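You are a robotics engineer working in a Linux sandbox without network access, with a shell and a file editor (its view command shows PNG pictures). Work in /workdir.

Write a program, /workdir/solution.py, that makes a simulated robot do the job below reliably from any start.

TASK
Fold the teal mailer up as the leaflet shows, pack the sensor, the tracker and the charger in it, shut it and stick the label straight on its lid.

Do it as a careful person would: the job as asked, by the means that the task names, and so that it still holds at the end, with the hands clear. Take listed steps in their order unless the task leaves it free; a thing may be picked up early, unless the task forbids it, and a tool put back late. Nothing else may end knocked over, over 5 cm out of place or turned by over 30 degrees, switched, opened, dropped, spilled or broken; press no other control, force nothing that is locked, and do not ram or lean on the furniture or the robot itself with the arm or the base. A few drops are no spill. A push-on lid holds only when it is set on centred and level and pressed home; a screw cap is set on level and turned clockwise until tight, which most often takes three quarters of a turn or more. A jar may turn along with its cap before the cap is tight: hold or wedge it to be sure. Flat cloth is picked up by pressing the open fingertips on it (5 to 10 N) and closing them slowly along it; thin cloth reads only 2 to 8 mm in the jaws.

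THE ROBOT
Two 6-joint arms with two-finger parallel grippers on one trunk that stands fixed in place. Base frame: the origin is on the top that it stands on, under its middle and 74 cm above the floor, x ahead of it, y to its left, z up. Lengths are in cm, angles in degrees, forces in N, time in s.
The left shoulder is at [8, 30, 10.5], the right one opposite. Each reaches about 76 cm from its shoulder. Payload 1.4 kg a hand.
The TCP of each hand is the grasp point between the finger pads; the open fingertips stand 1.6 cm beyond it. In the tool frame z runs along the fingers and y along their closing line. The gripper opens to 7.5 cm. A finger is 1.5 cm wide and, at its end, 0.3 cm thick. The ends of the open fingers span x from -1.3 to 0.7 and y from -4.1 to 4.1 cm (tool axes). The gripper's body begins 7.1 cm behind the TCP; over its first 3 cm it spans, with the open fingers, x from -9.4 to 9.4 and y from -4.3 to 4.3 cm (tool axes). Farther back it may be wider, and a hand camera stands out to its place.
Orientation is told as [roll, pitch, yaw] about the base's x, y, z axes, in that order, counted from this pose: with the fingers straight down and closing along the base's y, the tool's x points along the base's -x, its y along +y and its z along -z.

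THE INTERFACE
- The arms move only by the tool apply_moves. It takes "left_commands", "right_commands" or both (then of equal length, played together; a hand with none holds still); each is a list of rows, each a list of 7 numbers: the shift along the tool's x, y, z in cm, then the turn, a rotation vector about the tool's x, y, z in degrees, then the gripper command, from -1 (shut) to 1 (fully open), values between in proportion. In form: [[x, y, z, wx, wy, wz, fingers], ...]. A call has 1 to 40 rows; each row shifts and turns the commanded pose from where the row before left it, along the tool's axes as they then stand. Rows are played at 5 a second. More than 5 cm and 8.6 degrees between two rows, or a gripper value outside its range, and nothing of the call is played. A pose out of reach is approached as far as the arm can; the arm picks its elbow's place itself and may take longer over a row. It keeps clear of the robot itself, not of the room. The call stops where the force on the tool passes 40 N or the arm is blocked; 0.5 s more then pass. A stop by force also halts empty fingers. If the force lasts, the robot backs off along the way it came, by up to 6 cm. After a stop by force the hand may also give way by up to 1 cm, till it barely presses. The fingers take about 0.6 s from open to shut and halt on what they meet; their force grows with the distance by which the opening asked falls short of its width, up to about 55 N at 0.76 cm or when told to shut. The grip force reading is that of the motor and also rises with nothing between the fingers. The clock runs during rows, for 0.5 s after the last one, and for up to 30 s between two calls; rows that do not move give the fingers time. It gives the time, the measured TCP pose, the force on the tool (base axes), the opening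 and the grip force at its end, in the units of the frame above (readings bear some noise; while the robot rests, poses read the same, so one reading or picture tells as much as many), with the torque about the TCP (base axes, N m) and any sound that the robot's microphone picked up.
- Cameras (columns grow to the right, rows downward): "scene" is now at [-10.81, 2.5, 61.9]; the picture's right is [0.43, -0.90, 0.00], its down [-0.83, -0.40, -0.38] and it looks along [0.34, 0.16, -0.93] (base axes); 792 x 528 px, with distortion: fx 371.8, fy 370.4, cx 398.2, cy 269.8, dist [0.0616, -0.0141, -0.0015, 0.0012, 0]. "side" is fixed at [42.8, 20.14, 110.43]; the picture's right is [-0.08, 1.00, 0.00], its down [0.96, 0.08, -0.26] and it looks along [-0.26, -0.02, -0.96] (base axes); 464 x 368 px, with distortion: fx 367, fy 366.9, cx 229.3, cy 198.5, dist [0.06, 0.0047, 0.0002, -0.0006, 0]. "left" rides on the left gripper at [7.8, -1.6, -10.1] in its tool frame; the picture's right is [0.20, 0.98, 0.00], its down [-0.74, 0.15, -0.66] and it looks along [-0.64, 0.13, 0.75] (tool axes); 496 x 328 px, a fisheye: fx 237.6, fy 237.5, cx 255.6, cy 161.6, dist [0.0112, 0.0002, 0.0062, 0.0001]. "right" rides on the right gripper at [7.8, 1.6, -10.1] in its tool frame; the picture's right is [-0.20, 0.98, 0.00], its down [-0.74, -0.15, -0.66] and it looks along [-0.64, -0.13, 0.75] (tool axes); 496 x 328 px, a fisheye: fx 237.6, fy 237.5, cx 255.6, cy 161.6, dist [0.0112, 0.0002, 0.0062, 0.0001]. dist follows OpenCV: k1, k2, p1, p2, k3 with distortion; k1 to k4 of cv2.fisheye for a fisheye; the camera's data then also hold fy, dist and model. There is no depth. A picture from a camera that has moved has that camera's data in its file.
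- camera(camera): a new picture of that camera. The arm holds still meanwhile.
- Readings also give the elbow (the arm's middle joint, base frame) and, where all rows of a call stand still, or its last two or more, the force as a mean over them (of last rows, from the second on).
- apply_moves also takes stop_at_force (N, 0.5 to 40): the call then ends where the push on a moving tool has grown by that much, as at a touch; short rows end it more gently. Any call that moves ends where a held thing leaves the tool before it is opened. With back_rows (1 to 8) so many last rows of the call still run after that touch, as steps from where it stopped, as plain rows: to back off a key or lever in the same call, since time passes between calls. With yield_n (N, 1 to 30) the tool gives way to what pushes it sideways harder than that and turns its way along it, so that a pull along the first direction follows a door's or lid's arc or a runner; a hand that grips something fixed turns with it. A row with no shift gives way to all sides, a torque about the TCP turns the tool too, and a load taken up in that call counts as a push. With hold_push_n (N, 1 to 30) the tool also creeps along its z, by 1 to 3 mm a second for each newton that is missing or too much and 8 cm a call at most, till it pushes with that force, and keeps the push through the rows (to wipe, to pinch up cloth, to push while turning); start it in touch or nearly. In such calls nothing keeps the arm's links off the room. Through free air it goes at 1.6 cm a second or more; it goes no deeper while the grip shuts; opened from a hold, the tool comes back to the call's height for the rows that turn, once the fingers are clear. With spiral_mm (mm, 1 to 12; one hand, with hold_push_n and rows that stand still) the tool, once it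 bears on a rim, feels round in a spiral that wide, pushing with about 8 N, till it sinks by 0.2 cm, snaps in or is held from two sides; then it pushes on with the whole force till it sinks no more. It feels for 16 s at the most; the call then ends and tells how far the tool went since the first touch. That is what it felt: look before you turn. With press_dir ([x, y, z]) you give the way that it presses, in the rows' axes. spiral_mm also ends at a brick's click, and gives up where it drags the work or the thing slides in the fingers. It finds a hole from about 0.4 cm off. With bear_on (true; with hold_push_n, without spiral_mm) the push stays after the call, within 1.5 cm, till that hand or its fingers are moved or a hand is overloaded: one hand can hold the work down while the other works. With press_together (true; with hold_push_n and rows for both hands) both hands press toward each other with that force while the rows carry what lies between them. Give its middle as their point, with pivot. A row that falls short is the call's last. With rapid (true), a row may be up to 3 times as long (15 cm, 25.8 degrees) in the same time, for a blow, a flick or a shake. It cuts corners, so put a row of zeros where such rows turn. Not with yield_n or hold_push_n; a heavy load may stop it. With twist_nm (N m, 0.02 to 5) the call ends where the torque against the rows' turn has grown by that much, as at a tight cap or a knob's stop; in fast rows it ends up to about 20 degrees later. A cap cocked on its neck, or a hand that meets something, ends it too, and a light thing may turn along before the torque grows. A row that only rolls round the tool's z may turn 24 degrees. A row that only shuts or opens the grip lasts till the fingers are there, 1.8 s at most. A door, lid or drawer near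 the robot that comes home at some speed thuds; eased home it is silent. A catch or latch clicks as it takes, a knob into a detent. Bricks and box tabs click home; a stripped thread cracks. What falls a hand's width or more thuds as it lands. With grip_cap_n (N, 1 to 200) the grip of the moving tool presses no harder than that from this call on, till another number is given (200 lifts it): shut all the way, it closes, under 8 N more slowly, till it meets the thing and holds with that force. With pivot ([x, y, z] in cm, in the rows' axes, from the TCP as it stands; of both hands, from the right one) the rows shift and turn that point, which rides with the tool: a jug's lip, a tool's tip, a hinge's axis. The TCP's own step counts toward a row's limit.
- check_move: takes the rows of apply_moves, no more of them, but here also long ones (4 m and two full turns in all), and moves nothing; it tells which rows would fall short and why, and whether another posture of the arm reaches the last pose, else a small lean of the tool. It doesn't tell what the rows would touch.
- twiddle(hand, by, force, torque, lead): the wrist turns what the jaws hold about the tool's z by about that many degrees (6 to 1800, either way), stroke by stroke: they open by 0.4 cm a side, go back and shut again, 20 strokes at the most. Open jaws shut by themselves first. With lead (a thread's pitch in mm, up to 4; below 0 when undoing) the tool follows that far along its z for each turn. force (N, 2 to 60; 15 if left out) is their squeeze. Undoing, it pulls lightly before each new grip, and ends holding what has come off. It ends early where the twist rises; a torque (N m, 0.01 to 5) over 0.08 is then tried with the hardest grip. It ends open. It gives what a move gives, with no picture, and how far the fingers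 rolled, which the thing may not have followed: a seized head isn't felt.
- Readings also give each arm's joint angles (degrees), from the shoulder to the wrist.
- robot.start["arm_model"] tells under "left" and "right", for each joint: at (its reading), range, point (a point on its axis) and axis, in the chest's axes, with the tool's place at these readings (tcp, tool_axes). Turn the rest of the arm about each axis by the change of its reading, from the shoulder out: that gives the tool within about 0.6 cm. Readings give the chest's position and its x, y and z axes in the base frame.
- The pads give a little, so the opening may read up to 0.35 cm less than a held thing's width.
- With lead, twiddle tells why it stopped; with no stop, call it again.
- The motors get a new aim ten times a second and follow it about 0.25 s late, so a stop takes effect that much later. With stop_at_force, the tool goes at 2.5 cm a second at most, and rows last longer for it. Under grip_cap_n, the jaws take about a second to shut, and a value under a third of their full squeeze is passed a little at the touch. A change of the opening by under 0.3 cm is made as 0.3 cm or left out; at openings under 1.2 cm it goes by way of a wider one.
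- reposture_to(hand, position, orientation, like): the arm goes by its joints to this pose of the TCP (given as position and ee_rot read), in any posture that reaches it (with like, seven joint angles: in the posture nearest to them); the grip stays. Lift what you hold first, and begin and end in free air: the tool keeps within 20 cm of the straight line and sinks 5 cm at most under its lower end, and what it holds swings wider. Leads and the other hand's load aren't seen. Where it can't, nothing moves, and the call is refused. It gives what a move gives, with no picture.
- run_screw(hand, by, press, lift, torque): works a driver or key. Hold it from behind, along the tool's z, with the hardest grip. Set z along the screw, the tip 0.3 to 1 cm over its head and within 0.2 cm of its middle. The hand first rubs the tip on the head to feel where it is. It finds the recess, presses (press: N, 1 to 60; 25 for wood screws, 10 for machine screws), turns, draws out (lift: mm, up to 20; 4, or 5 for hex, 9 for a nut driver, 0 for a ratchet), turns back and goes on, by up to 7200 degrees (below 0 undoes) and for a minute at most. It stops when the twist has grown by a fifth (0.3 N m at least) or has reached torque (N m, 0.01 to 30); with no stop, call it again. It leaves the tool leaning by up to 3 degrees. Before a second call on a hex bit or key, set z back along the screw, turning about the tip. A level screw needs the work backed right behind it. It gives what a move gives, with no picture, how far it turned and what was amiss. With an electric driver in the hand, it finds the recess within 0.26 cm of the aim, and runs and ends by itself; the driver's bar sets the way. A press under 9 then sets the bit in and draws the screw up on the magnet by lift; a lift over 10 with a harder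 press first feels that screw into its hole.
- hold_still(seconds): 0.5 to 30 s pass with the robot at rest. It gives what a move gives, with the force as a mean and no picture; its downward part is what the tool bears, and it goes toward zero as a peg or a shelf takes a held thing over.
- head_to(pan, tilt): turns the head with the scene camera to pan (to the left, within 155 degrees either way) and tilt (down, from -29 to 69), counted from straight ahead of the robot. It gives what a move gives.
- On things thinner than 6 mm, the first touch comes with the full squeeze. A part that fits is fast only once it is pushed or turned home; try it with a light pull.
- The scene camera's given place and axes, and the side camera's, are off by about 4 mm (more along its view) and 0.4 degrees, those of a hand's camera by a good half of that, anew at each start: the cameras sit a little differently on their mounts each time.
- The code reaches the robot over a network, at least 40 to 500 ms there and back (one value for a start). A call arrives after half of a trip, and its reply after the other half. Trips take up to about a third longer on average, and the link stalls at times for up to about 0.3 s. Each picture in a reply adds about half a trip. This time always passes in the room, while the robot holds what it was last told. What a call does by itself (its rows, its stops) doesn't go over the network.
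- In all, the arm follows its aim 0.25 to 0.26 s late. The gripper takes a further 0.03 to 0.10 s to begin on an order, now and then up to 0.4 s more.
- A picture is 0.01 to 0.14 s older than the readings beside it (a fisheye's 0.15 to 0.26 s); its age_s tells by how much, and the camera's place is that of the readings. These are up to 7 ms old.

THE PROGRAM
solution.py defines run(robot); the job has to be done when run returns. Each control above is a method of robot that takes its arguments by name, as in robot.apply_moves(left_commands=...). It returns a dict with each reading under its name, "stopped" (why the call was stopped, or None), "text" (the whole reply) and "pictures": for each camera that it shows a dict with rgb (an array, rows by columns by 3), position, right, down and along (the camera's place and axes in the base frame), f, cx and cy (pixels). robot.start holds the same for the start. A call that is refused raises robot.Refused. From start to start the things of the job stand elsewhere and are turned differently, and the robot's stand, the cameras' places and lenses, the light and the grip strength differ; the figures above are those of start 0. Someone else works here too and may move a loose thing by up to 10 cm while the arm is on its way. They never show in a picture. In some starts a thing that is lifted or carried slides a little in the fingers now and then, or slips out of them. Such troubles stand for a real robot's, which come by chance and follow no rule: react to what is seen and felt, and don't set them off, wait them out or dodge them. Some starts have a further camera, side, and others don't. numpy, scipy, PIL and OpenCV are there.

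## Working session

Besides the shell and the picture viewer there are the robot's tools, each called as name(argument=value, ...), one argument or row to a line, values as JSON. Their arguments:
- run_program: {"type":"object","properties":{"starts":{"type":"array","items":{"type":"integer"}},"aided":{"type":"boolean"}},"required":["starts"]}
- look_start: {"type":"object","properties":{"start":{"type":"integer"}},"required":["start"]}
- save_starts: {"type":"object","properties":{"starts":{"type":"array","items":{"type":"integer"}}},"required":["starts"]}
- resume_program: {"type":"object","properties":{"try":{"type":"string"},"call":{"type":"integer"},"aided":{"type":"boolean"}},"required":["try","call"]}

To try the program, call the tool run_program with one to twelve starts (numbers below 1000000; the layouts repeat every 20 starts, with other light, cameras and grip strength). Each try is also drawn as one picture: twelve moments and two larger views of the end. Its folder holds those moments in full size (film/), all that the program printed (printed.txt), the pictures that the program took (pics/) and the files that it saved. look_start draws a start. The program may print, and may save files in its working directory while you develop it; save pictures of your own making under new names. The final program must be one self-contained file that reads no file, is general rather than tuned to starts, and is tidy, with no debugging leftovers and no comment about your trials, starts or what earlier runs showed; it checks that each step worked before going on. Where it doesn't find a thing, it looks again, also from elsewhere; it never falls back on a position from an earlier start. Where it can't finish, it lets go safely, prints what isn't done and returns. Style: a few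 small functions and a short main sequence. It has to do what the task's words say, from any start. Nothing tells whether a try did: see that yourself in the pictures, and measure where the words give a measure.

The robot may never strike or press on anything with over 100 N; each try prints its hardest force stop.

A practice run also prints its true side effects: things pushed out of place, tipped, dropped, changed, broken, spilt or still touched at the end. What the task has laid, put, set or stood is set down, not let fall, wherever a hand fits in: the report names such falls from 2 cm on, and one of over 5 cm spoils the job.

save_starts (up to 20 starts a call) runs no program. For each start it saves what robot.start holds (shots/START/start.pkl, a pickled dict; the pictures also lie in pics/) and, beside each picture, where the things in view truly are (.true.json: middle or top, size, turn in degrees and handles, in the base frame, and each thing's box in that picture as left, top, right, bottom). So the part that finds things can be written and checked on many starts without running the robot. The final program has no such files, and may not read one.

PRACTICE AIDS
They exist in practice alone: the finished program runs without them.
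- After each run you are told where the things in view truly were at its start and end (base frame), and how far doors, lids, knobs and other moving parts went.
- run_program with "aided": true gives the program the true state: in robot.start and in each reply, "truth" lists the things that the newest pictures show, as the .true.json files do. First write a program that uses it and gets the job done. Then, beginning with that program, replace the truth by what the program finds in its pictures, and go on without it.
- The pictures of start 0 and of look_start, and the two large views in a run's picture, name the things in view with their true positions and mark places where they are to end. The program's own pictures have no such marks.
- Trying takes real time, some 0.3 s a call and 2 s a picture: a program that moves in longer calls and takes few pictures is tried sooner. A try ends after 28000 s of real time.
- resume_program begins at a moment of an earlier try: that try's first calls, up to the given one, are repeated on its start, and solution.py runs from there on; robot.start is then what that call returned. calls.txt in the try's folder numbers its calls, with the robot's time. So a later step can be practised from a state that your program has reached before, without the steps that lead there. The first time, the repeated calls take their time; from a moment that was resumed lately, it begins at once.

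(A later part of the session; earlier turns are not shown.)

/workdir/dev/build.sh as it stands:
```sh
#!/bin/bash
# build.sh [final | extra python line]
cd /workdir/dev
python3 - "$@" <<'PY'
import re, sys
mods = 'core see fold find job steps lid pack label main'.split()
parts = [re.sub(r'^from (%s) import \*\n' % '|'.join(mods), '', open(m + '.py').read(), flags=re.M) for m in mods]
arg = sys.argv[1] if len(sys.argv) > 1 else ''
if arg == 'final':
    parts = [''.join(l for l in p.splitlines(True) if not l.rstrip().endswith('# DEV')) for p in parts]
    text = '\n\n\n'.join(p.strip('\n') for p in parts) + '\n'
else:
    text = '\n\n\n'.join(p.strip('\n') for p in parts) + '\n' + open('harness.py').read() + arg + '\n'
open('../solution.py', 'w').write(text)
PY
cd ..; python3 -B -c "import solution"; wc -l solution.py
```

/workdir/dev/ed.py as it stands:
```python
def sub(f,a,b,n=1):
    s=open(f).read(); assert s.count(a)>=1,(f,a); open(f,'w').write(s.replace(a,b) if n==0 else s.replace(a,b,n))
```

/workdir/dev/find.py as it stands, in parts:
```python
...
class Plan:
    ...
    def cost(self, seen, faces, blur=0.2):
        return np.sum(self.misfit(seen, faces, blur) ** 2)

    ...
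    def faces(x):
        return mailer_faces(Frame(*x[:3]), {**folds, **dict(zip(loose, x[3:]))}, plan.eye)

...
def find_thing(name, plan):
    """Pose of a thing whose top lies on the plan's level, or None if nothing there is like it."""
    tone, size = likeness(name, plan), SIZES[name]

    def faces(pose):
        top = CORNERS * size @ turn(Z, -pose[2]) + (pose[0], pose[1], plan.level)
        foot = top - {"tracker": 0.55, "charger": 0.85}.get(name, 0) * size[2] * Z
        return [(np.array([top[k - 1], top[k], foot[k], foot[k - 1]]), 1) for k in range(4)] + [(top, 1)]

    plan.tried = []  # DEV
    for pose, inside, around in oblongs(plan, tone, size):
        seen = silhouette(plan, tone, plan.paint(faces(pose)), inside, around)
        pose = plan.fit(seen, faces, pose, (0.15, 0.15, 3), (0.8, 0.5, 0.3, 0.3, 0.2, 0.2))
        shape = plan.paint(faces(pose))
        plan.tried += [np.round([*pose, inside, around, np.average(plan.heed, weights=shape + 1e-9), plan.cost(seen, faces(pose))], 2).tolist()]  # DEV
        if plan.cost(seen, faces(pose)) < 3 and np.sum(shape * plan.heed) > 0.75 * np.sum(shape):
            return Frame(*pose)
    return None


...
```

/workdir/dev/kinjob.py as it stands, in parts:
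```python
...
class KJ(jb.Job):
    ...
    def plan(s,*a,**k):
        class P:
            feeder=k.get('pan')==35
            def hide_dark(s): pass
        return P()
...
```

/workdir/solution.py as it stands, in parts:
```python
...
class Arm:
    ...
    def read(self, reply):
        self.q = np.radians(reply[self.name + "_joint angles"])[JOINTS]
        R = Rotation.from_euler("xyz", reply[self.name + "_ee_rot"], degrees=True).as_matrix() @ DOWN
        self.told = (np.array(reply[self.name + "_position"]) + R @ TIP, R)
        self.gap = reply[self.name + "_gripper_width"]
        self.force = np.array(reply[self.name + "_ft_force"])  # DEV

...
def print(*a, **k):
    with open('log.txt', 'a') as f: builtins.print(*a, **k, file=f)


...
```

resume_program(
  try="066_start128",
  call=385,
  aided=true,
)

```text
start 128: the program ran to its end; ended at 933 s after 46 calls; force stops 0; side effects: none; picture: runs/068_start128/film.png
truly, at the start (base frame, cm): teal mailer middle [24.9, 21.1, 0.2], turned 95.0 degrees; sensor middle [23.3, -8.0, 0.9], turned 101.0 degrees; teal mailer inside top [24.5, 21.0, 0.3], turned 95.0 degrees; tracker middle [14.2, -15.3, 0.9], turned 48.0 degrees; charger middle [13.4, -0.5, 0.9], turned 131.0 degrees; label middle [3.2, 50.4, 7.5], turned 85.0 degrees; teal mailer right front ear middle [32.5, 33.8, 0.2], turned to -0.0 degrees (shut 90.0, open 0.0); teal mailer front wall middle [33.7, 21.8, 0.2], turned to -0.0 degrees (shut 90.0, open 0.0); teal mailer right outer wall middle [23.8, 34.0, 0.2], turned to -0.0 degrees (shut 90.0, open 0.0); teal mailer right wall top middle [23.5, 37.5, 0.2], turned to 0.0 degrees (shut 90.0, open 0.0); teal mailer left front ear middle [34.6, 9.9, 0.2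], turned to -0.0 degrees (shut 90.0, open 0.0); teal mailer right inner wall middle [23.2, 40.9, 0.2], turned to 0.0 degrees (shut 90.0, open 0.0); teal mailer right back ear middle [15.3, 32.3, 0.2], turned to 0.0 degrees (shut 90.0, open 0.0); teal mailer left outer wall middle [26.1, 8.1, 0.2], turned to -0.0 degrees (shut 90.0, open 0.0); teal mailer back wall middle [16.1, 20.3, 0.2], turned to -0.0 degrees (shut 90.0, open 0.0); teal mailer left wall top middle [26.4, 4.7, 0.2], turned to 0.0 degrees (shut 90.0, open 0.0)
truly, at the end (base frame, cm): teal mailer middle [26.1, -5.9, 0.2], turned 34.0 degrees; sensor middle [30.4, -2.1, 1.2], turned -55.0 degrees; teal mailer inside top [25.9, -5.5, 0.3], turned 34.0 degrees; tracker middle [30.2, -35.1, 0.9], turned -1.0 degrees; charger middle [29.4, -28.1, 0.9], turned -1.0 degrees; label middle [3.2, 50.4, 7.5], turned 85.0 degrees; teal mailer front wall middle [29.3, -10.5, 3.3], turned to 90.3 degrees (shut 90.0, open 0.0); teal mailer left wall top middle [18.2, -11.2, 6.5], turned to 86.3 degrees (shut 90.0, open 0.0); teal mailer right lid wing middle [29.2, 5.2, 12.2], turned to 88.3 degrees (shut 90.0, open 0.0); teal mailer left inner wall middle [18.5, -11.0, 3.4], turned to 93.0 degrees (shut 90.0, open 0.0); teal mailer left outer wall middle [18.0, -11.4, 3.3], turned to 89.6 degrees (shut 90.0, open 0.0); teal mailer tuck flap middle [19.9, 3.2, 17.3], turned to 73.2 degrees (shut 90.0, open 0.0); teal mailer right back ear middle [32.1, 2.1, 3.2], turned to 89.5 degrees (shut 90.0, open 0.0); teal mailer left lid wing middle [14.8, -4.7, 12.2], turned to 89.9 degrees (shut 90.0, open 0.0); teal mailer lid middle [20.9, 1.7, 10.7], turned to -39.0 degrees (shut 90.0, open 0.0); teal mailer right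 wall top middle [33.9, -0.5, 6.5], turned to 86.0 degrees (shut 90.0, open 0.0)
truly, parts that move: teal mailer right front ear turns from 90 (shut) to 0 (open) degrees: -0 at the start, -0 to -0 on the way, -0 at the end; teal mailer front wall turns from 90 (shut) to 0 (open) degrees: -0 at the start, -0 to 90.3 on the way, 90.3 at the end; teal mailer right outer wall turns from 90 (shut) to 0 (open) degrees: -0 at the start, -0 to 89.6 on the way, 89.6 at the end; teal mailer right wall top turns from 90 (shut) to 0 (open) degrees: 0 at the start, 0 to 86 on the way, 86 at the end; teal mailer left front ear turns from 90 (shut) to 0 (open) degrees: -0 at the start, -0 to 89.5 on the way, 89.5 at the end; teal mailer right inner wall turns from 90 (shut) to 0 (open) degrees: 0 at the start, 0 to 93.3 on the way, 93.3 at the end; teal mailer right back ear turns from 90 (shut) to 0 (open) degrees: 0 at the start, 0 to 89.5 on the way, 89.5 at the end; teal mailer left outer wall turns from 90 (shut) to 0 (open) degrees: -0 at the start, -0 to 89.6 on the way, 89.6 at the end
```

```bash
cd /workdir; cat runs/068_start128/log.txt | cut -c1-200
```

```text
  L 364 832.0 [69.3, 83.8, 0.8] [ 26.   -5.9 -55.3] err [-0.1  0.   0.7] lid -38/-39 tuck 73/73
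  F 367 label scene [ 3.4 50.5 -5.3] err [ 0.2  0.1 -0.3] z 7.5 tilt 0 
  F 369 sensor scene None true [16.8, -31.9, 0.9] -89.0 z 0.9 tilt 0 
  F 371 sensor right None true [16.8, -31.9, 0.9] -89.0 z 0.9 tilt 0 
  F 373 sensor right None true [16.8, -31.9, 0.9] -89.0 z 0.9 tilt 0 
  F 375 sensor right [ 16.8 -31.7  91.1] err [0.  0.2 0.1] z 0.9 tilt 0 
  F 376 sensor scene [ 16.8 -32.   92. ] err [-0.  -0.1  1. ] z 0.9 tilt 0 
    draw right [ 0.22  0.13 -0.97] 1.9 11
  F 379 sensor right [ 16.3 -31.6  91.6] err [-0.5  0.3  0.6] z 0.9 tilt 0 
    382 884.4  r aim [ 22.5 -20.7   1.8] err [ 1.   0.3 -0.2] [ 0. -2.  0.] F [-5. -2.  2.] w 0.0
Starting this step again: the sensor had to be turned first.
     ? IK right 0.4 [  2. -11. 109.  86.  76.  60.]
  L 386 892.7 [1.2] [ 26.1  -5.8 -55.2] err [-0.   0.1  0.8] lid -38/-39 tuck 73/73
  AGAIN 2 the sensor is not in the mailer
  F 387 sensor scene [ 23.8 -20.8  92.2] err [ 0.  -0.1  0.2] z 0.9 tilt 0 
  F 390 sensor right [ 23.9 -20.8  90.8] err [ 0.1 -0.1 -1.2] z 0.9 tilt 0 
    393 905.4 sensor r aim [ 23.9 -20.8   0.5] err [ 0. -0.  0.] [ 0. -0.  0.] F [-2.  2.  4.] w 4.41
  L 395 906.8 [1.2] [ 26.   -5.8 -55.2] err [-0.1  0.1  0.8] lid -38/-39 tuck 73/73?
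    401 917.5 down r aim [30.5 -2.3  0.8] err [0.  0.  0.6] [-0. -0. -0.] F [-0. -2.  9.] w 4.41
  L 405 928.3 [5.1, 5.1, 5.3, 5.3] [ 26.1  -5.8 -55.2] err [-0.   0.1  0.8] lid -38/-39 tuck 75/73
  F 406 sensor scene None true [30.4, -2.1, 1.2] -55.0 z 1.2 tilt 0 
== 6.1 the sensor is not in the maile call 407 t 932.6 cpu 30
```

```bash
cd /workdir/dev; cat > /tmp/e.py <<'E'
from ed import sub
sub('find.py','''        if plan.cost(seen, faces(pose)) < 3 and np.sum(shape * plan.heed) > 0.75 * np.sum(shape):''','''        if plan.cost(seen, faces(pose)) < 3 and np.sum(shape * plan.heed) > 0.75 * np.sum(shape):''')
E
./build.sh; cp ../solution.py old/sol068.py; timeout 400 python3 kinjob.py 1 2>&1 | tail -5; ./build.sh final; cp ../solution.py old/final069.py; cd ..; python3 -m pyflakes solution.py 2>&1 | head; grep -n '#' solution.py | head; grep -nE 'open\(|pickle|truth|DEV|import' solution.py | head -20; diff <(cat dev/old/final056.py) solution.py | head -150
```

```text
1860 solution.py
  roll_sides 356 rz=-2.5@214 lz=-2.5@36 arms=0.3@64 rob=-0.0@27 lob=-0.1@204
  fold_flaps 636 lmiss=-1.7@464 lJ4=1.5@463 arms=1.2@202 lob=-1.1@447 rmiss=-1.7@213 rJ4=1.5@212 rob=-0.6@279
  pack 420 rob=-0.8@156
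  shut 175 lob=-1.4@57
  stick_label 320 lTob=0.9@41
1610 solution.py
python3.13: No module named pyflakes
1:import re
2:from contextlib import suppress
4:import cv2
5:import numpy as np
6:from scipy.ndimage import map_coordinates
7:from scipy.optimize import least_squares
8:from scipy.spatial import cKDTree
9:from scipy.spatial.transform import Rotation
342a343,348
>     def leeway(self, arm, aim):
>         """How far an arm at this aim keeps from the other one."""
>         other = self.right if arm is self.left else self.left
>         (centres, radii), (others, sizes) = arm.balls(arm.posture(aim)[0]), other.balls(other.bent())
>         return (np.linalg.norm(centres[:, None] - others, axis=-1) - radii[:, None] - sizes).min()
> 
793a800,810
> def silhouette(plan, tone, shape, inside, around):
>     """What stands out, near a shape, from the ground that lies beside it."""
>     near = cv2.dilate(shape, np.ones((int(2.4 / plan.cell),) * 2))
>     rim = near - cv2.erode(near, np.ones((5, 5)))
>     total, weight = (cv2.GaussianBlur(layer, (0, 0), 0.7 / plan.cell) for layer in (tone * rim, rim))
>     ground = np.clip(total / (weight + 1e-4), around, inside - 0.12)
>     seen = np.clip((tone - ground) / (inside - ground) * 2 - 0.5, 0, 1) * near
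>     outlines = cv2.findContours(np.uint8(seen * plan.heed > 0.7), cv2.RETR_EXTERNAL, cv2.CHAIN_APPROX_SIMPLE)[0]
>     return cv2.drawContours(np.float32(seen), [cv2.convexHull(outline) for outline in outlines], -1, 1, -1)
> 
> 
800c817
<         foot = top - 0.85 * size[2] * Z * (name != "sensor")
---
>         foot = top - {"tracker": 0.55, "charger": 0.85}.get(name, 0) * size[2] * Z
804,807c821
<         near = cv2.dilate(plan.paint(faces(pose)), np.ones((int(2.4 / plan.cell),) * 2))
<         seen = np.clip((tone - around) / max(inside - around, 0.01) * 2 - 0.5, 0, 1) * near
<         outlines = cv2.findContours(np.uint8(seen > 0.7), cv2.RETR_EXTERNAL, cv2.CHAIN_APPROX_SIMPLE)[0]
<         seen = cv2.drawContours(np.float32(seen), [cv2.convexHull(outline) for outline in outlines], -1, 1, -1)
---
>         seen = silhouette(plan, tone, plan.paint(faces(pose)), inside, around)
809c823,824
<         if plan.cost(seen, faces(pose)) < 3:
---
>         shape = plan.paint(faces(pose))
>         if plan.cost(seen, faces(pose)) < 3 and np.sum(shape * plan.heed) > 0.75 * np.sum(shape):
859c874
<         for balls in (self.left.body(), self.right.body(), (np.linspace(*MAST, 20)[:8], np.full(8, 3.5))):
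---
>         for balls in (self.left.body(), self.right.body(), (np.linspace(*MAST, 20)[:8], np.r_[5.2, np.full(7, 3.5)])):
898c913
<         for spot in (None, (26, -8, 3), (12, -14, 3), (28, -30, 3)):
---
>         for spot in (None, (26, -8, 3), (12, -14, 3), (21, -32, 3), (28, -30, 3)):
1306c1321
< SLOTS = {"sensor": 5.2, "charger": -5.2, "tracker": 0.0}
---
> SLOTS = {"sensor": 5.7, "charger": -4.7, "tracker": 0.5}
1314,1316c1329,1330
< def come_over(job, name, thing, grasp):
<     """Bring the hand over a thing and, after a closer look from it, down to just above; tells the aim on the thing."""
<     arm = job.right
---
> def come_over(job, arm, name, thing, grasp):
>     """Bring a hand over a thing and, after a closer look from it, down to just above; tells the aim on the thing."""
1332c1346
<     arm, aim = job.right, come_over(job, name, thing, grasp)
---
>     arm, aim = job.right, come_over(job, job.right, name, thing, grasp)
1361c1375
<     """Slide a thing that lies too near the mast or the arm's foot toward the open table beside the mailer."""
---
>     """Slide a thing that lies too near the mast or the right arm's foot toward the open table, with the left hand if need be."""
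1365c1379
<     def merit(press):
---
>     def room(arm, press):
1367c1381
<         return min(4, *(job.right.room(aim.but(by=by)) for by in (0, 7 * Z, shift / 2, shift))) - 10 * aim.R[2, 2]
---
>         return min(4, job.leeway(arm, aim), *(arm.room(aim.but(by=by)) for by in (0, 7 * Z, shift / 2, shift)))
1369,1371c1383,1391
<     presses = sorted((((0, 0, SIZES[name][2]), hand(heading, tilt)) for heading in range(0, 360, 15) for tilt in (-15, 15, -25, 25)), key=merit)[::-1]
<     press = next((press for press in presses[:10] if job.allows(job.right, thing.aim(*press))), presses[0])
<     drag(job, job.right, come_over(job, name, thing, press), shift)
---
>     choices = []
>     for arm, tilts in ((job.right, (-15, 15, -25, 25)), (job.left, (15, 25, 35, 45))):
>         presses = [((0, 0, SIZES[name][2]), hand(heading, tilt)) for heading in range(0, 360, 15) for tilt in tilts]
>         presses.sort(key=lambda press: 10 * press[1][2, 2] - room(arm, press))
>         choices += [(arm, press) for press in presses[:10] if room(arm, press) > -1]
>     if not choices:
>         raise Stuck(f"the {name} is out of reach")
>     arm, press = next(((arm, press) for arm, press in choices if job.allows(arm, thing.aim(*press))), choices[0])
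>     drag(job, arm, come_over(job, arm, name, thing, press), shift)
1439,1443d1458
< def label_on_feeder(job, arm=None):
<     label = find_thing("label", job.plan((10, 52), 26, FEEDER_TOP, arm, pan=35))
<     return label
< 
< 
1451c1466
<         label = label_on_feeder(job, arm)
---
>         label = find_thing("label", job.plan((10, 52), 26, FEEDER_TOP, arm, pan=35))
1486,1487c1501,1502
< def take_label(job):
<     """Peel the label off and show it to the head camera; tells the pinch's skew and where the label lies in it."""
---
> def take_label(job, deeper):
>     """Peel the label off, pinching that much deeper than it is seen, and show it to the head camera; tells the skew and where it lies."""
1489a1505
>     path = [aim.but(by=-deeper * seen.axes[:, 0]) for aim in path]
1500,1501c1516,1517
<     if held is None and label_on_feeder(job):
<         raise Stuck("the label has stayed on the feeder")
---
>     if held is None and arm.gap == 0:
>         raise Stuck("the label is not in the fingers")
1525c1541
< def lay_label(job):
---
> def lay_label(job, deeper):
1527c1543
<     (arm, presser), (skew, behind, aside) = job.arms, take_label(job)
---
>     (arm, presser), (skew, behind, aside) = job.arms, take_label(job, deeper)
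1552a1569,1573
> def press_again(job, label):
>     job.travel({job.right: on_label(label, 0).but(by=4 * Z)})
>     dab(job, label)
> 
> 
1554,1555c1575,1585
<     """Lay the label on the lid, and press it on once more if it has come to lie beside its place."""
<     job.insist(lambda: lay_label(job), lambda: label_on_lid(job), "the label is not on the lid")
---
>     """Lay the label on the lid, and press it on once more if that was cut short or it has come to lie beside its place."""
>     depths = [0.1, 0.5, 0.9, -0.3]
> 
>     def lay_or_press():
>         label = label_on_lid(job)
>         if label:
>             press_again(job, label)
>         else:
>             lay_label(job, depths.pop(0))
> 
>     job.insist(lay_or_press, lambda: label_on_lid(job), "the label is not on the lid", tries=len(depths))
1558,1559c1588
<         job.travel({job.right: on_label(label, 0).but(by=4 * Z)})
<         dab(job, label)
---
>         press_again(job, label)
```

```bash
cd /workdir; python3 - <<'E'
import ast,re,builtins
src=open('solution.py').read(); t=ast.parse(src)
names=[n.name for n in ast.walk(t) if isinstance(n,(ast.FunctionDef,ast.ClassDef))]
for n in t.body:
    if isinstance(n,ast.Assign):
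        for x in ast.walk(n.targets[0]):
            if isinstance(x,ast.Name): names.append(x.id)
    if isinstance(n,(ast.Import,ast.ImportFrom)): names+=[a.asname or a.name for a in n.names]
print('unused',[n for n in set(names) if len(re.findall(r'\b'+n+r'\b',src))<2])
stored={x.id for x in ast.walk(t) if isinstance(x,ast.Name) and isinstance(x.ctx,ast.Store)}|set(names)|{a.arg for x in ast.walk(t) if isinstance(x,ast.arguments) for a in x.args+x.kwonlyargs+[y for y in (x.vararg,x.kwarg) if y]}|{x.name for x in ast.walk(t) if isinstance(x,ast.ExceptHandler)}
print('undefined',{x.id for x in ast.walk(t) if isinstance(x,ast.Name) and isinstance(x.ctx,ast.Load)}-stored-set(dir(builtins)))
for f in ast.walk(t):
    if isinstance(f,ast.FunctionDef):
        st={x.id for x in ast.walk(f) if isinstance(x,ast.Name) and isinstance(x.ctx,ast.Store)}; ld={x.id for x in ast.walk(f) if isinstance(x,ast.Name) and isinstance(x.ctx,ast.Load)}
        if st-ld-{'_'}: print(f.name,st-ld-{'_'})
print(re.findall(r'job\.(compare\w*)|self\.(compare\w*)|\bshow\(|\.dbg|\.tried',src), [l.strip() for l in src.splitlines() if 'print(' in l])
E
```

```text
unused []
undefined set()
[] ['print(f"Starting this step again: {why}.")', 'print(f"Stopped: {why}. Not done: {\'; \'.join(what for _, what in STEPS[done:])}.")', 'print("The mailer is folded, packed, shut and labelled.")']
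```

run_program(
  starts=[136,137,138,139,140,141,142,143,144,145,146,147],
)

```text
start 136: the program ran to its end; ended at 1261 s after 477 calls; force stops 0; side effects: none; picture: runs/069_start136/film.png
truly, at the start (base frame, cm): teal mailer middle [24.6, 16.6, 0.2], turned 85.0 degrees; sensor middle [26.8, -14.4, 0.9], turned 126.0 degrees; teal mailer inside top [24.2, 16.7, 0.3], turned 85.0 degrees; tracker middle [16.7, -15.7, 0.9], turned 87.0 degrees; charger middle [7.0, -9.6, 0.9], turned 128.0 degrees; label middle [-0.7, 49.0, 7.5], turned 57.0 degrees; teal mailer right front ear middle [34.4, 27.8, 0.2], turned to -0.0 degrees (shut 90.0, open 0.0); teal mailer right outer wall middle [25.8, 29.6, 0.2], turned to -0.0 degrees (shut 90.0, open 0.0); teal mailer right wall top middle [26.2, 33.0, 0.2], turned to 0.0 degrees (shut 90.0, open 0.0); teal mailer front wall middle [33.3, 15.8, 0.2], turned to -0.0 degrees (shut 90.0, open 0.0); teal mailer right inner wall middle [26.5, 36.5, 0.2], turned to 0.0 degrees (shut 90.0, open 0.0); teal mailer right back ear middle [17.1, 29.4, 0.2], turned to 0.0 degrees (shut 90.0, open 0.0); teal mailer left front ear middle [32.1, 3.9, 0.2], turned to -0.0 degrees (shut 90.0, open 0.0); teal mailer back wall middle [15.8, 17.5, 0.2], turned to -0.0 degrees (shut 90.0, open 0.0); teal mailer left outer wall middle [23.4, 3.7, 0.2], turned to -0.0 degrees (shut 90.0, open 0.0); teal mailer left inner wall middle [22.7, -3.2, 0.2], turned to 0.0 degrees (shut 90.0, open 0.0)
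truly, at the end (base frame, cm): teal mailer middle [26.2, -6.1, 0.2], turned 6.0 degrees; sensor middle [31.6, -4.8, 1.2], turned 96.0 degrees; teal mailer inside top [26.1, -5.7, 0.3], turned 6.0 degrees; tracker middle [26.3, -5.5, 1.2], turned 97.0 degrees; charger middle [20.9, -6.0, 1.2], turned 97.0 degrees; label middle [27.1, -5.7, 6.4], turned -175.0 degrees; teal mailer front wall middle [26.8, -11.7, 3.3], turned to 89.5 degrees (shut 90.0, open 0.0); teal mailer tuck flap middle [26.8, -11.4, 3.2], turned to 88.1 degrees (shut 90.0, open 0.0); teal mailer right front ear middle [36.0, -8.2, 3.2], turned to 89.5 degrees (shut 90.0, open 0.0); teal mailer lid middle [26.2, -6.0, 6.2], turned to 91.5 degrees (shut 90.0, open 0.0); teal mailer right wall top middle [35.6, -5.1, 6.5], turned to 88.0 degrees (shut 90.0, open 0.0); teal mailer left front ear middle [17.1, -10.3, 3.2], turned to 89.5 degrees (shut 90.0, open 0.0); teal mailer right lid wing middle [34.8, -5.0, 3.9], turned to 90.5 degrees (shut 90.0, open 0.0); teal mailer right inner wall middle [35.3, -5.1, 3.4], turned to 91.3 degrees (shut 90.0, open 0.0); teal mailer right outer wall middle [36.0, -5.0, 3.3], turned to 89.6 degrees (shut 90.0, open 0.0); teal mailer left wall top middle [16.7, -7.2, 6.5], turned to 88.8 degrees (shut 90.0, open 0.0)
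truly, parts that move: teal mailer right front ear turns from 90 (shut) to 0 (open) degrees: -0 at the start, -74.2 to 157.3 on the way, 89.5 at the end; teal mailer right outer wall turns from 90 (shut) to 0 (open) degrees: -0 at the start, -0.4 to 90.5 on the way, 89.6 at the end; teal mailer right wall top turns from 90 (shut) to 0 (open) degrees: 0 at the start, 0 to 98.7 on the way, 88 at the end; teal mailer front wall turns from 90 (shut) to 0 (open) degrees: -0 at the start, -0.1 to 159.8 on the way, 89.5 at the end; teal mailer right inner wall turns from 90 (shut) to 0 (open) degrees: 0 at the start, 0 to 96.7 on the way, 91.3 at the end; teal mailer right back ear turns from 90 (shut) to 0 (open) degrees: 0 at the start, -75.5 to 156.8 on the way, 89.5 at the end; teal mailer left front ear turns from 90 (shut) to 0 (open) degrees: -0 at the start, -74.2 to 155.9 on the way, 89.5 at the end; teal mailer back wall turns from 90 (shut) to 0 (open) degrees: -0 at the start, -0 to 160.2 on the way, 90.9 at the end
The mailer is folded, packed, shut and labelled.

start 137: the program ran to its end; ended at 1090 s after 485 calls; force stops 0; side effects: none; picture: runs/069_start137/film.png
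truly, at the start (base frame, cm): teal mailer middle [21.2, 16.1, 0.2], turned 100.0 degrees; sensor middle [28.4, -13.7, 0.9], turned 85.0 degrees; teal mailer inside top [20.8, 16.0, 0.3], turned 100.0 degrees; tracker middle [12.0, -10.0, 0.9], turned 80.0 degrees; charger middle [4.0, -14.8, 0.9], turned 74.0 degrees; label middle [9.1, 49.6, 7.5], turned 72.0 degrees; teal mailer right front ear middle [27.6, 29.4, 0.2], turned to -0.0 degrees (shut 90.0, open 0.0); teal mailer front wall middle [29.8, 17.6, 0.2], turned to 0.0 degrees (shut 90.0, open 0.0); teal mailer right outer wall middle [18.9, 28.9, 0.2], turned to -0.0 degrees (shut 90.0, open 0.0); teal mailer right wall top middle [18.3, 32.3, 0.2], turned to 0.0 degrees (shut 90.0, open 0.0); teal mailer right inner wall middle [17.7, 35.7, 0.2], turned to 0.0 degrees (shut 90.0, open 0.0); teal mailer left front ear middle [31.8, 5.8, 0.2], turned to -0.0 degrees (shut 90.0, open 0.0); teal mailer right back ear middle [10.5, 26.3, 0.2], turned to 0.0 degrees (shut 90.0, open 0.0); teal mailer left inner wall middle [24.7, -3.5, 0.2], turned to 0.0 degrees (shut 90.0, open 0.0); teal mailer left outer wall middle [23.5, 3.3, 0.2], turned to -0.0 degrees (shut 90.0, open 0.0); teal mailer back wall middle [12.5, 14.5, 0.2], turned to -0.0 degrees (shut 90.0, open 0.0)
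truly, at the end (base frame, cm): teal mailer middle [25.9, -5.7, 0.2], turned 35.0 degrees; sensor middle [30.4, -1.6, 1.2], turned 125.0 degrees; teal mailer inside top [25.7, -5.3, 0.3], turned 35.0 degrees; tracker middle [25.8, -4.9, 1.2], turned 124.0 degrees; charger middle [21.3, -7.9, 1.2], turned 125.0 degrees; label middle [27.3, -4.8, 6.4], turned -145.0 degrees; teal mailer left front ear middle [20.0, -13.7, 3.2], turned to 89.5 degrees (shut 90.0, open 0.0); teal mailer front wall middle [29.2, -10.3, 3.3], turned to 89.5 degrees (shut 90.0, open 0.0); teal mailer tuck flap middle [29.0, -10.1, 3.2], turned to 88.1 degrees (shut 90.0, open 0.0); teal mailer left wall top middle [18.2, -11.2, 6.5], turned to 88.6 degrees (shut 90.0, open 0.0); teal mailer left lid wing middle [18.8, -10.6, 3.9], turned to 90.3 degrees (shut 90.0, open 0.0); teal mailer left outer wall middle [17.9, -11.3, 3.3], turned to 89.6 degrees (shut 90.0, open 0.0); teal mailer left inner wall middle [18.5, -10.9, 3.4], turned to 90.8 degrees (shut 90.0, open 0.0); teal mailer lid middle [25.9, -5.6, 6.2], turned to 91.5 degrees (shut 90.0, open 0.0); teal mailer left back ear middle [16.4, -8.6, 3.1], turned to 89.5 degrees (shut 90.0, open 0.0); teal mailer right front ear middle [35.5, -2.8, 3.2], turned to 89.5 degrees (shut 90.0, open 0.0)
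truly, parts that move: teal mailer right front ear turns from 90 (shut) to 0 (open) degrees: -0 at the start, -70.7 to 156.9 on the way, 89.5 at the end; teal mailer front wall turns from 90 (shut) to 0 (open) degrees: 0 at the start, 0 to 158.7 on the way, 89.5 at the end; teal mailer right outer wall turns from 90 (shut) to 0 (open) degrees: -0 at the start, -0.5 to 90.5 on the way, 89.6 at the end; teal mailer right wall top turns from 90 (shut) to 0 (open) degrees: 0 at the start, 0 to 98.7 on the way, 81.5 at the end; teal mailer right inner wall turns from 90 (shut) to 0 (open) degrees: 0 at the start, 0 to 110.9 on the way, 97.8 at the end; teal mailer left front ear turns from 90 (shut) to 0 (open) degrees: -0 at the start, -70.7 to 157.3 on the way, 89.5 at the end; teal mailer right back ear turns from 90 (shut) to 0 (open) degrees: 0 at the start, -77.3 to 157.5 on the way, 89.5 at the end; teal mailer left inner wall turns from 90 (shut) to 0 (open) degrees: 0 at the start, 0 to 93 on the way, 90.8 at the end
The mailer is folded, packed, shut and labelled.

start 138: the program ran to its end; ended at 1073 s after 475 calls; force stops 0; side effects: none; picture: runs/069_start138/film.png
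truly, at the start (base frame, cm): teal mailer middle [21.7, 17.7, 0.2], turned 119.0 degrees; sensor middle [27.8, -10.9, 0.9], turned 96.0 degrees; teal mailer inside top [21.4, 17.5, 0.3], turned 119.0 degrees; tracker middle [20.3, -13.6, 0.9], turned 99.0 degrees; charger middle [3.3, -13.9, 0.9], turned 69.0 degrees; label middle [19.6, 56.1, 7.5], turned 70.0 degrees; teal mailer front wall middle [29.4, 21.9, 0.2], turned to 0.0 degrees (shut 90.0, open 0.0); teal mailer right front ear middle [23.6, 32.4, 0.2], turned to -0.0 degrees (shut 90.0, open 0.0); teal mailer left front ear middle [35.1, 11.3, 0.2], turned to -0.0 degrees (shut 90.0, open 0.0); teal mailer right outer wall middle [15.5, 29.1, 0.2], turned to -0.0 degrees (shut 90.0, open 0.0); teal mailer left outer wall middle [28.0, 6.3, 0.2], turned to -0.0 degrees (shut 90.0, open 0.0); teal mailer right wall top middle [13.8, 32.2, 0.2], turned to 0.0 degrees (shut 90.0, open 0.0); teal mailer left wall top middle [29.6, 3.2, 0.2], turned to 0.0 degrees (shut 90.0, open 0.0); teal mailer left inner wall middle [31.3, 0.2, 0.2], turned to 0.0 degrees (shut 90.0, open 0.0); teal mailer back wall middle [14.0, 13.5, 0.2], turned to -0.0 degrees (shut 90.0, open 0.0); teal mailer right back ear middle [8.4, 24.1, 0.2], turned to 0.0 degrees (shut 90.0, open 0.0)
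truly, at the end (base frame, cm): teal mailer middle [25.2, -5.5, 0.2], turned 37.0 degrees; sensor middle [29.4, -1.4, 1.2], turned -52.0 degrees; teal mailer inside top [25.0, -5.2, 0.3], turned 37.0 degrees; tracker middle [24.8, -4.7, 1.2], turned 129.0 degrees; charger middle [20.4, -8.1, 1.2], turned 128.0 degrees; label middle [26.0, -4.4, 6.4], turned -143.0 degrees; teal mailer left front ear middle [19.6, -13.8, 3.2], turned to 89.5 degrees (shut 90.0, open 0.0); teal mailer front wall middle [28.6, -10.0, 3.3], turned to 89.4 degrees (shut 90.0, open 0.0); teal mailer tuck flap middle [28.5, -9.8, 3.2], turned to 88.1 degrees (shut 90.0, open 0.0); teal mailer left wall top middle [17.6, -11.3, 6.5], turned to 85.6 degrees (shut 90.0, open 0.0); teal mailer left lid wing middle [18.2, -10.7, 3.9], turned to 89.4 degrees (shut 90.0, open 0.0); teal mailer left outer wall middle [17.4, -11.5, 3.3], turned to 89.6 degrees (shut 90.0, open 0.0); teal mailer left inner wall middle [17.9, -11.1, 3.4], turned to 93.7 degrees (shut 90.0, open 0.0); teal mailer lid middle [25.2, -5.5, 6.2], turned to 91.5 degrees (shut 90.0, open 0.0); label feeder middle [15.8, 57.5, 3.8], turned 70.0 degrees; teal mailer left back ear middle [15.8, -8.8, 3.1], turned to 89.5 degrees (shut 90.0, open 0.0)
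truly, parts that move: teal mailer front wall turns from 90 (shut) to 0 (open) degrees: 0 at the start, 0 to 159.2 on the way, 89.4 at the end; teal mailer right front ear turns from 90 (shut) to 0 (open) degrees: -0 at the start, -72.4 to 156.4 on the way, 89.5 at the end; teal mailer left front ear turns from 90 (shut) to 0 (open) degrees: -0 at the start, -72.4 to 156.6 on the way, 89.5 at the end; teal mailer right outer wall turns from 90 (shut) to 0 (open) degrees: -0 at the start, -0.4 to 90.5 on the way, 89.6 at the end; teal mailer left outer wall turns from 90 (shut) to 0 (open) degrees: -0 at the start, -0.1 to 90.5 on the way, 89.6 at the end; teal mailer right wall top turns from 90 (shut) to 0 (open) degrees: 0 at the start, 0 to 98.9 on the way, 87 at the end; teal mailer left wall top turns from 90 (shut) to 0 (open) degrees: 0 at the start, 0 to 99.2 on the way, 85.6 at the end; teal mailer left inner wall turns from 90 (shut) to 0 (open) degrees: 0 at the start, 0 to 109.3 on the way, 93.7 at the end
The mailer is folded, packed, shut and labelled.

start 139: the program ran to its end; ended at 1261 s after 481 calls; force stops 0; side effects: none; picture: runs/069_start139/film.png
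truly, at the start (base frame, cm): teal mailer middle [21.4, 17.8, 0.2], turned 63.0 degrees; sensor middle [22.4, -6.0, 0.9], turned 99.0 degrees; teal mailer inside top [21.0, 17.9, 0.3], turned 63.0 degrees; tracker middle [24.0, -15.1, 0.9], turned 115.0 degrees; charger middle [7.7, -10.0, 0.9], turned 86.0 degrees; label middle [8.6, 51.9, 7.5], turned 65.0 degrees; teal mailer right front ear middle [34.5, 24.6, 0.2], turned to -0.0 degrees (shut 90.0, open 0.0); teal mailer right inner wall middle [30.4, 35.5, 0.2], turned to 0.0 degrees (shut 90.0, open 0.0); teal mailer right wall top middle [28.8, 32.5, 0.2], turned to 0.0 degrees (shut 90.0, open 0.0); teal mailer right outer wall middle [27.2, 29.4, 0.2], turned to -0.0 degrees (shut 90.0, open 0.0); teal mailer front wall middle [29.2, 13.8, 0.2], turned to 0.0 degrees (shut 90.0, open 0.0); teal mailer right back ear middle [19.1, 32.4, 0.2], turned to 0.0 degrees (shut 90.0, open 0.0); teal mailer back wall middle [13.5, 21.7, 0.2], turned to -0.0 degrees (shut 90.0, open 0.0); teal mailer right lid wing middle [10.8, 35.5, 0.2], turned to 0.0 degrees (shut 90.0, open 0.0); teal mailer left front ear middle [23.7, 3.2, 0.2], turned to -0.0 degrees (shut 90.0, open 0.0); teal mailer left outer wall middle [15.5, 6.2, 0.2], turned to -0.0 degrees (shut 90.0, open 0.0)
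truly, at the end (base frame, cm): teal mailer middle [26.3, -5.7, 0.2], turned 36.0 degrees; sensor middle [30.2, -2.0, 1.2], turned 126.0 degrees; teal mailer inside top [26.1, -5.4, 0.3], turned 36.0 degrees; tracker middle [25.7, -5.3, 1.2], turned 126.0 degrees; charger middle [21.2, -7.9, 1.2], turned 122.0 degrees; label middle [27.8, -4.3, 6.4], turned -144.0 degrees; teal mailer left front ear middle [20.5, -13.8, 3.2], turned to 89.5 degrees (shut 90.0, open 0.0); teal mailer front wall middle [29.7, -10.3, 3.3], turned to 89.5 degrees (shut 90.0, open 0.0); teal mailer tuck flap middle [29.5, -10.0, 3.2], turned to 88.1 degrees (shut 90.0, open 0.0); teal mailer left wall top middle [18.6, -11.3, 6.5], turned to 87.5 degrees (shut 90.0, open 0.0); teal mailer left lid wing middle [19.2, -10.7, 3.9], turned to 89.6 degrees (shut 90.0, open 0.0); teal mailer left outer wall middle [18.4, -11.5, 3.3], turned to 89.6 degrees (shut 90.0, open 0.0); teal mailer left inner wall middle [18.9, -11.1, 3.4], turned to 91.8 degrees (shut 90.0, open 0.0); teal mailer lid middle [26.3, -5.6, 6.2], turned to 91.5 degrees (shut 90.0, open 0.0); teal mailer left back ear middle [16.8, -8.8, 3.1], turned to 89.5 degrees (shut 90.0, open 0.0); teal mailer right front ear middle [35.9, -2.6, 3.2], turned to 89.5 degrees (shut 90.0, open 0.0)
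truly, parts that move: teal mailer right front ear turns from 90 (shut) to 0 (open) degrees: -0 at the start, -69.9 to 156 on the way, 89.5 at the end; teal mailer right inner wall turns from 90 (shut) to 0 (open) degrees: 0 at the start, 0 to 97.7 on the way, 93.2 at the end; teal mailer right wall top turns from 90 (shut) to 0 (open) degrees: 0 at the start, 0 to 98.6 on the way, 86.1 at the end; teal mailer right outer wall turns from 90 (shut) to 0 (open) degrees: -0 at the start, -0.4 to 90.5 on the way, 89.6 at the end; teal mailer front wall turns from 90 (shut) to 0 (open) degrees: 0 at the start, 0 to 158.5 on the way, 89.5 at the end; teal mailer right back ear turns from 90 (shut) to 0 (open) degrees: 0 at the start, -75.9 to 157.8 on the way, 89.5 at the end; teal mailer back wall turns from 90 (shut) to 0 (open) degrees: -0 at the start, -0.3 to 160.3 on the way, 90.9 at the end; teal mailer right lid wing turns from 90 (shut) to 0 (open) degrees: 0 at the start, -0.1 to 153.3 on the way, 90.4 at the end
The mailer is folded, packed, shut and labelled.

start 140: the program ran to its end; ended at 1139 s after 483 calls; force stops 0; side effects: none; picture: runs/069_start140/film.png
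truly, at the start (base frame, cm): teal mailer middle [22.6, 16.8, 0.2], turned 100.0 degrees; sensor middle [25.2, -16.8, 0.9], turned 68.0 degrees; teal mailer inside top [22.2, 16.7, 0.3], turned 100.0 degrees; tracker middle [16.4, -14.7, 0.9], turned 64.0 degrees; charger middle [8.1, -13.4, 0.9], turned 76.0 degrees; label middle [14.0, 58.0, 7.5], turned 71.0 degrees; teal mailer right front ear middle [29.2, 30.0, 0.2], turned to -0.0 degrees (shut 90.0, open 0.0); teal mailer front wall middle [31.3, 18.2, 0.2], turned to 0.0 degrees (shut 90.0, open 0.0); teal mailer right outer wall middle [20.5, 29.6, 0.2], turned to -0.0 degrees (shut 90.0, open 0.0); teal mailer right wall top middle [19.9, 33.0, 0.2], turned to 0.0 degrees (shut 90.0, open 0.0); teal mailer right inner wall middle [19.3, 36.4, 0.2], turned to 0.0 degrees (shut 90.0, open 0.0); teal mailer left front ear middle [33.2, 6.4, 0.2], turned to -0.0 degrees (shut 90.0, open 0.0); teal mailer right back ear middle [12.1, 27.1, 0.2], turned to 0.0 degrees (shut 90.0, open 0.0); teal mailer back wall middle [13.9, 15.3, 0.2], turned to -0.0 degrees (shut 90.0, open 0.0); teal mailer left outer wall middle [24.8, 3.9, 0.2], turned to -0.0 degrees (shut 90.0, open 0.0); teal mailer left inner wall middle [26.0, -2.9, 0.2], turned to 0.0 degrees (shut 90.0, open 0.0)
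truly, at the end (base frame, cm): teal mailer middle [25.2, -5.5, 0.2], turned 36.0 degrees; sensor middle [29.3, -1.7, 1.2], turned -55.0 degrees; teal mailer inside top [25.0, -5.2, 0.3], turned 36.0 degrees; tracker middle [24.8, -4.8, 1.2], turned 129.0 degrees; charger middle [20.4, -7.8, 1.2], turned 125.0 degrees; label middle [26.1, -3.9, 6.4], turned -145.0 degrees; teal mailer left front ear middle [19.4, -13.7, 3.2], turned to 89.5 degrees (shut 90.0, open 0.0); teal mailer front wall middle [28.6, -10.1, 3.3], turned to 89.5 degrees (shut 90.0, open 0.0); teal mailer tuck flap middle [28.4, -9.9, 3.2], turned to 88.2 degrees (shut 90.0, open 0.0); teal mailer left wall top middle [17.5, -11.1, 6.5], turned to 86.2 degrees (shut 90.0, open 0.0); teal mailer left lid wing middle [18.1, -10.5, 3.9], turned to 90.1 degrees (shut 90.0, open 0.0); teal mailer left outer wall middle [17.3, -11.3, 3.3], turned to 89.6 degrees (shut 90.0, open 0.0); teal mailer left inner wall middle [17.8, -10.9, 3.4], turned to 93.1 degrees (shut 90.0, open 0.0); teal mailer lid middle [25.2, -5.5, 6.2], turned to 91.4 degrees (shut 90.0, open 0.0); teal mailer left back ear middle [15.7, -8.6, 3.1], turned to 89.5 degrees (shut 90.0, open 0.0); teal mailer right front ear middle [34.8, -2.5, 3.2], turned to 89.5 degrees (shut 90.0, open 0.0)
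truly, parts that move: teal mailer right front ear turns from 90 (shut) to 0 (open) degrees: -0 at the start, -57.2 to 156 on the way, 89.5 at the end; teal mailer front wall turns from 90 (shut) to 0 (open) degrees: 0 at the start, 0 to 154.5 on the way, 89.5 at the end; teal mailer right outer wall turns from 90 (shut) to 0 (open) degrees: -0 at the start, -0.4 to 90.5 on the way, 89.6 at the end; teal mailer right wall top turns from 90 (shut) to 0 (open) degrees: 0 at the start, 0 to 98.5 on the way, 85.7 at the end; teal mailer right inner wall turns from 90 (shut) to 0 (open) degrees: 0 at the start, 0 to 99.2 on the way, 93.6 at the end; teal mailer left front ear turns from 90 (shut) to 0 (open) degrees: -0 at the start, -57.2 to 156.6 on the way, 89.5 at the end; teal mailer right back ear turns from 90 (shut) to 0 (open) degrees: 0 at the start, -76.6 to 158.3 on the way, 89.5 at the end; teal mailer back wall turns from 90 (shut) to 0 (open) degrees: -0 at the start, -0.1 to 160.5 on the way, 90.9 at the end
The mailer is folded, packed, shut and labelled.

start 141: the program ran to its end; ended at 1146 s after 515 calls; force stops 0; side effects: none; picture: runs/069_start141/film.png
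truly, at the start (base frame, cm): teal mailer middle [21.6, 13.9, 0.2], turned 114.0 degrees; sensor middle [26.7, -15.4, 0.9], turned 102.0 degrees; teal mailer inside top [21.2, 13.8, 0.3], turned 114.0 degrees; tracker middle [13.2, -17.1, 0.9], turned 92.0 degrees; charger middle [6.2, -15.3, 0.9], turned 102.0 degrees; label middle [9.0, 60.7, 7.5], turned 99.0 degrees; teal mailer right front ear middle [24.6, 28.4, 0.2], turned to -0.0 degrees (shut 90.0, open 0.0); teal mailer front wall middle [29.6, 17.5, 0.2], turned to 0.0 degrees (shut 90.0, open 0.0); teal mailer left front ear middle [34.4, 6.5, 0.2], turned to -0.0 degrees (shut 90.0, open 0.0); teal mailer right outer wall middle [16.3, 25.8, 0.2], turned to -0.0 degrees (shut 90.0, open 0.0); teal mailer right wall top middle [14.9, 29.0, 0.2], turned to 0.0 degrees (shut 90.0, open 0.0); teal mailer right inner wall middle [13.5, 32.1, 0.2], turned to 0.0 degrees (shut 90.0, open 0.0); teal mailer left inner wall middle [29.6, -4.3, 0.2], turned to 0.0 degrees (shut 90.0, open 0.0); teal mailer left outer wall middle [26.8, 2.0, 0.2], turned to -0.0 degrees (shut 90.0, open 0.0); teal mailer left wall top middle [28.3, -1.1, 0.2], turned to 0.0 degrees (shut 90.0, open 0.0); teal mailer right back ear middle [8.8, 21.4, 0.2], turned to 0.0 degrees (shut 90.0, open 0.0)
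truly, at the end (base frame, cm): teal mailer middle [25.9, -5.4, 0.2], turned 35.0 degrees; sensor middle [29.7, -1.9, 1.2], turned 126.0 degrees; teal mailer inside top [25.6, -5.1, 0.3], turned 35.0 degrees; tracker middle [25.1, -4.8, 1.2], turned 125.0 degrees; charger middle [21.0, -8.1, 1.2], turned 126.0 degrees; label middle [26.4, -4.1, 6.4], turned -145.0 degrees; teal mailer left front ear middle [20.0, -13.5, 3.2], turned to 89.5 degrees (shut 90.0, open 0.0); teal mailer front wall middle [29.2, -10.1, 3.3], turned to 89.4 degrees (shut 90.0, open 0.0); teal mailer tuck flap middle [29.0, -9.8, 3.2], turned to 88.1 degrees (shut 90.0, open 0.0); teal mailer left wall top middle [18.1, -10.9, 6.5], turned to 86.9 degrees (shut 90.0, open 0.0); teal mailer left lid wing middle [18.7, -10.4, 3.9], turned to 89.1 degrees (shut 90.0, open 0.0); teal mailer left outer wall middle [17.8, -11.1, 3.3], turned to 89.6 degrees (shut 90.0, open 0.0); teal mailer left inner wall middle [18.4, -10.7, 3.4], turned to 92.4 degrees (shut 90.0, open 0.0); teal mailer lid middle [25.8, -5.4, 6.2], turned to 91.5 degrees (shut 90.0, open 0.0); teal mailer left back ear middle [16.3, -8.4, 3.1], turned to 89.5 degrees (shut 90.0, open 0.0); teal mailer right back ear middle [31.9, 2.6, 3.1], turned to 89.5 degrees (shut 90.0, open 0.0)
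truly, parts that move: teal mailer right front ear turns from 90 (shut) to 0 (open) degrees: -0 at the start, -70.9 to 157 on the way, 89.5 at the end; teal mailer front wall turns from 90 (shut) to 0 (open) degrees: 0 at the start, 0 to 158.8 on the way, 89.4 at the end; teal mailer left front ear turns from 90 (shut) to 0 (open) degrees: -0 at the start, -70.9 to 155.8 on the way, 89.5 at the end; teal mailer right outer wall turns from 90 (shut) to 0 (open) degrees: -0 at the start, -0.4 to 90.5 on the way, 89.6 at the end; teal mailer right wall top turns from 90 (shut) to 0 (open) degrees: 0 at the start, 0 to 98.8 on the way, 85.8 at the end; teal mailer right inner wall turns from 90 (shut) to 0 (open) degrees: 0 at the start, 0 to 109.7 on the way, 93.5 at the end; teal mailer left inner wall turns from 90 (shut) to 0 (open) degrees: 0 at the start, 0 to 97.8 on the way, 92.4 at the end; teal mailer left outer wall turns from 90 (shut) to 0 (open) degrees: -0 at the start, -0.1 to 90.5 on the way, 89.6 at the end
The mailer is folded, packed, shut and labelled.

start 142: the program ran to its end; ended at 1227 s after 530 calls; force stops 0; side effects: none; picture: runs/069_start142/film.png
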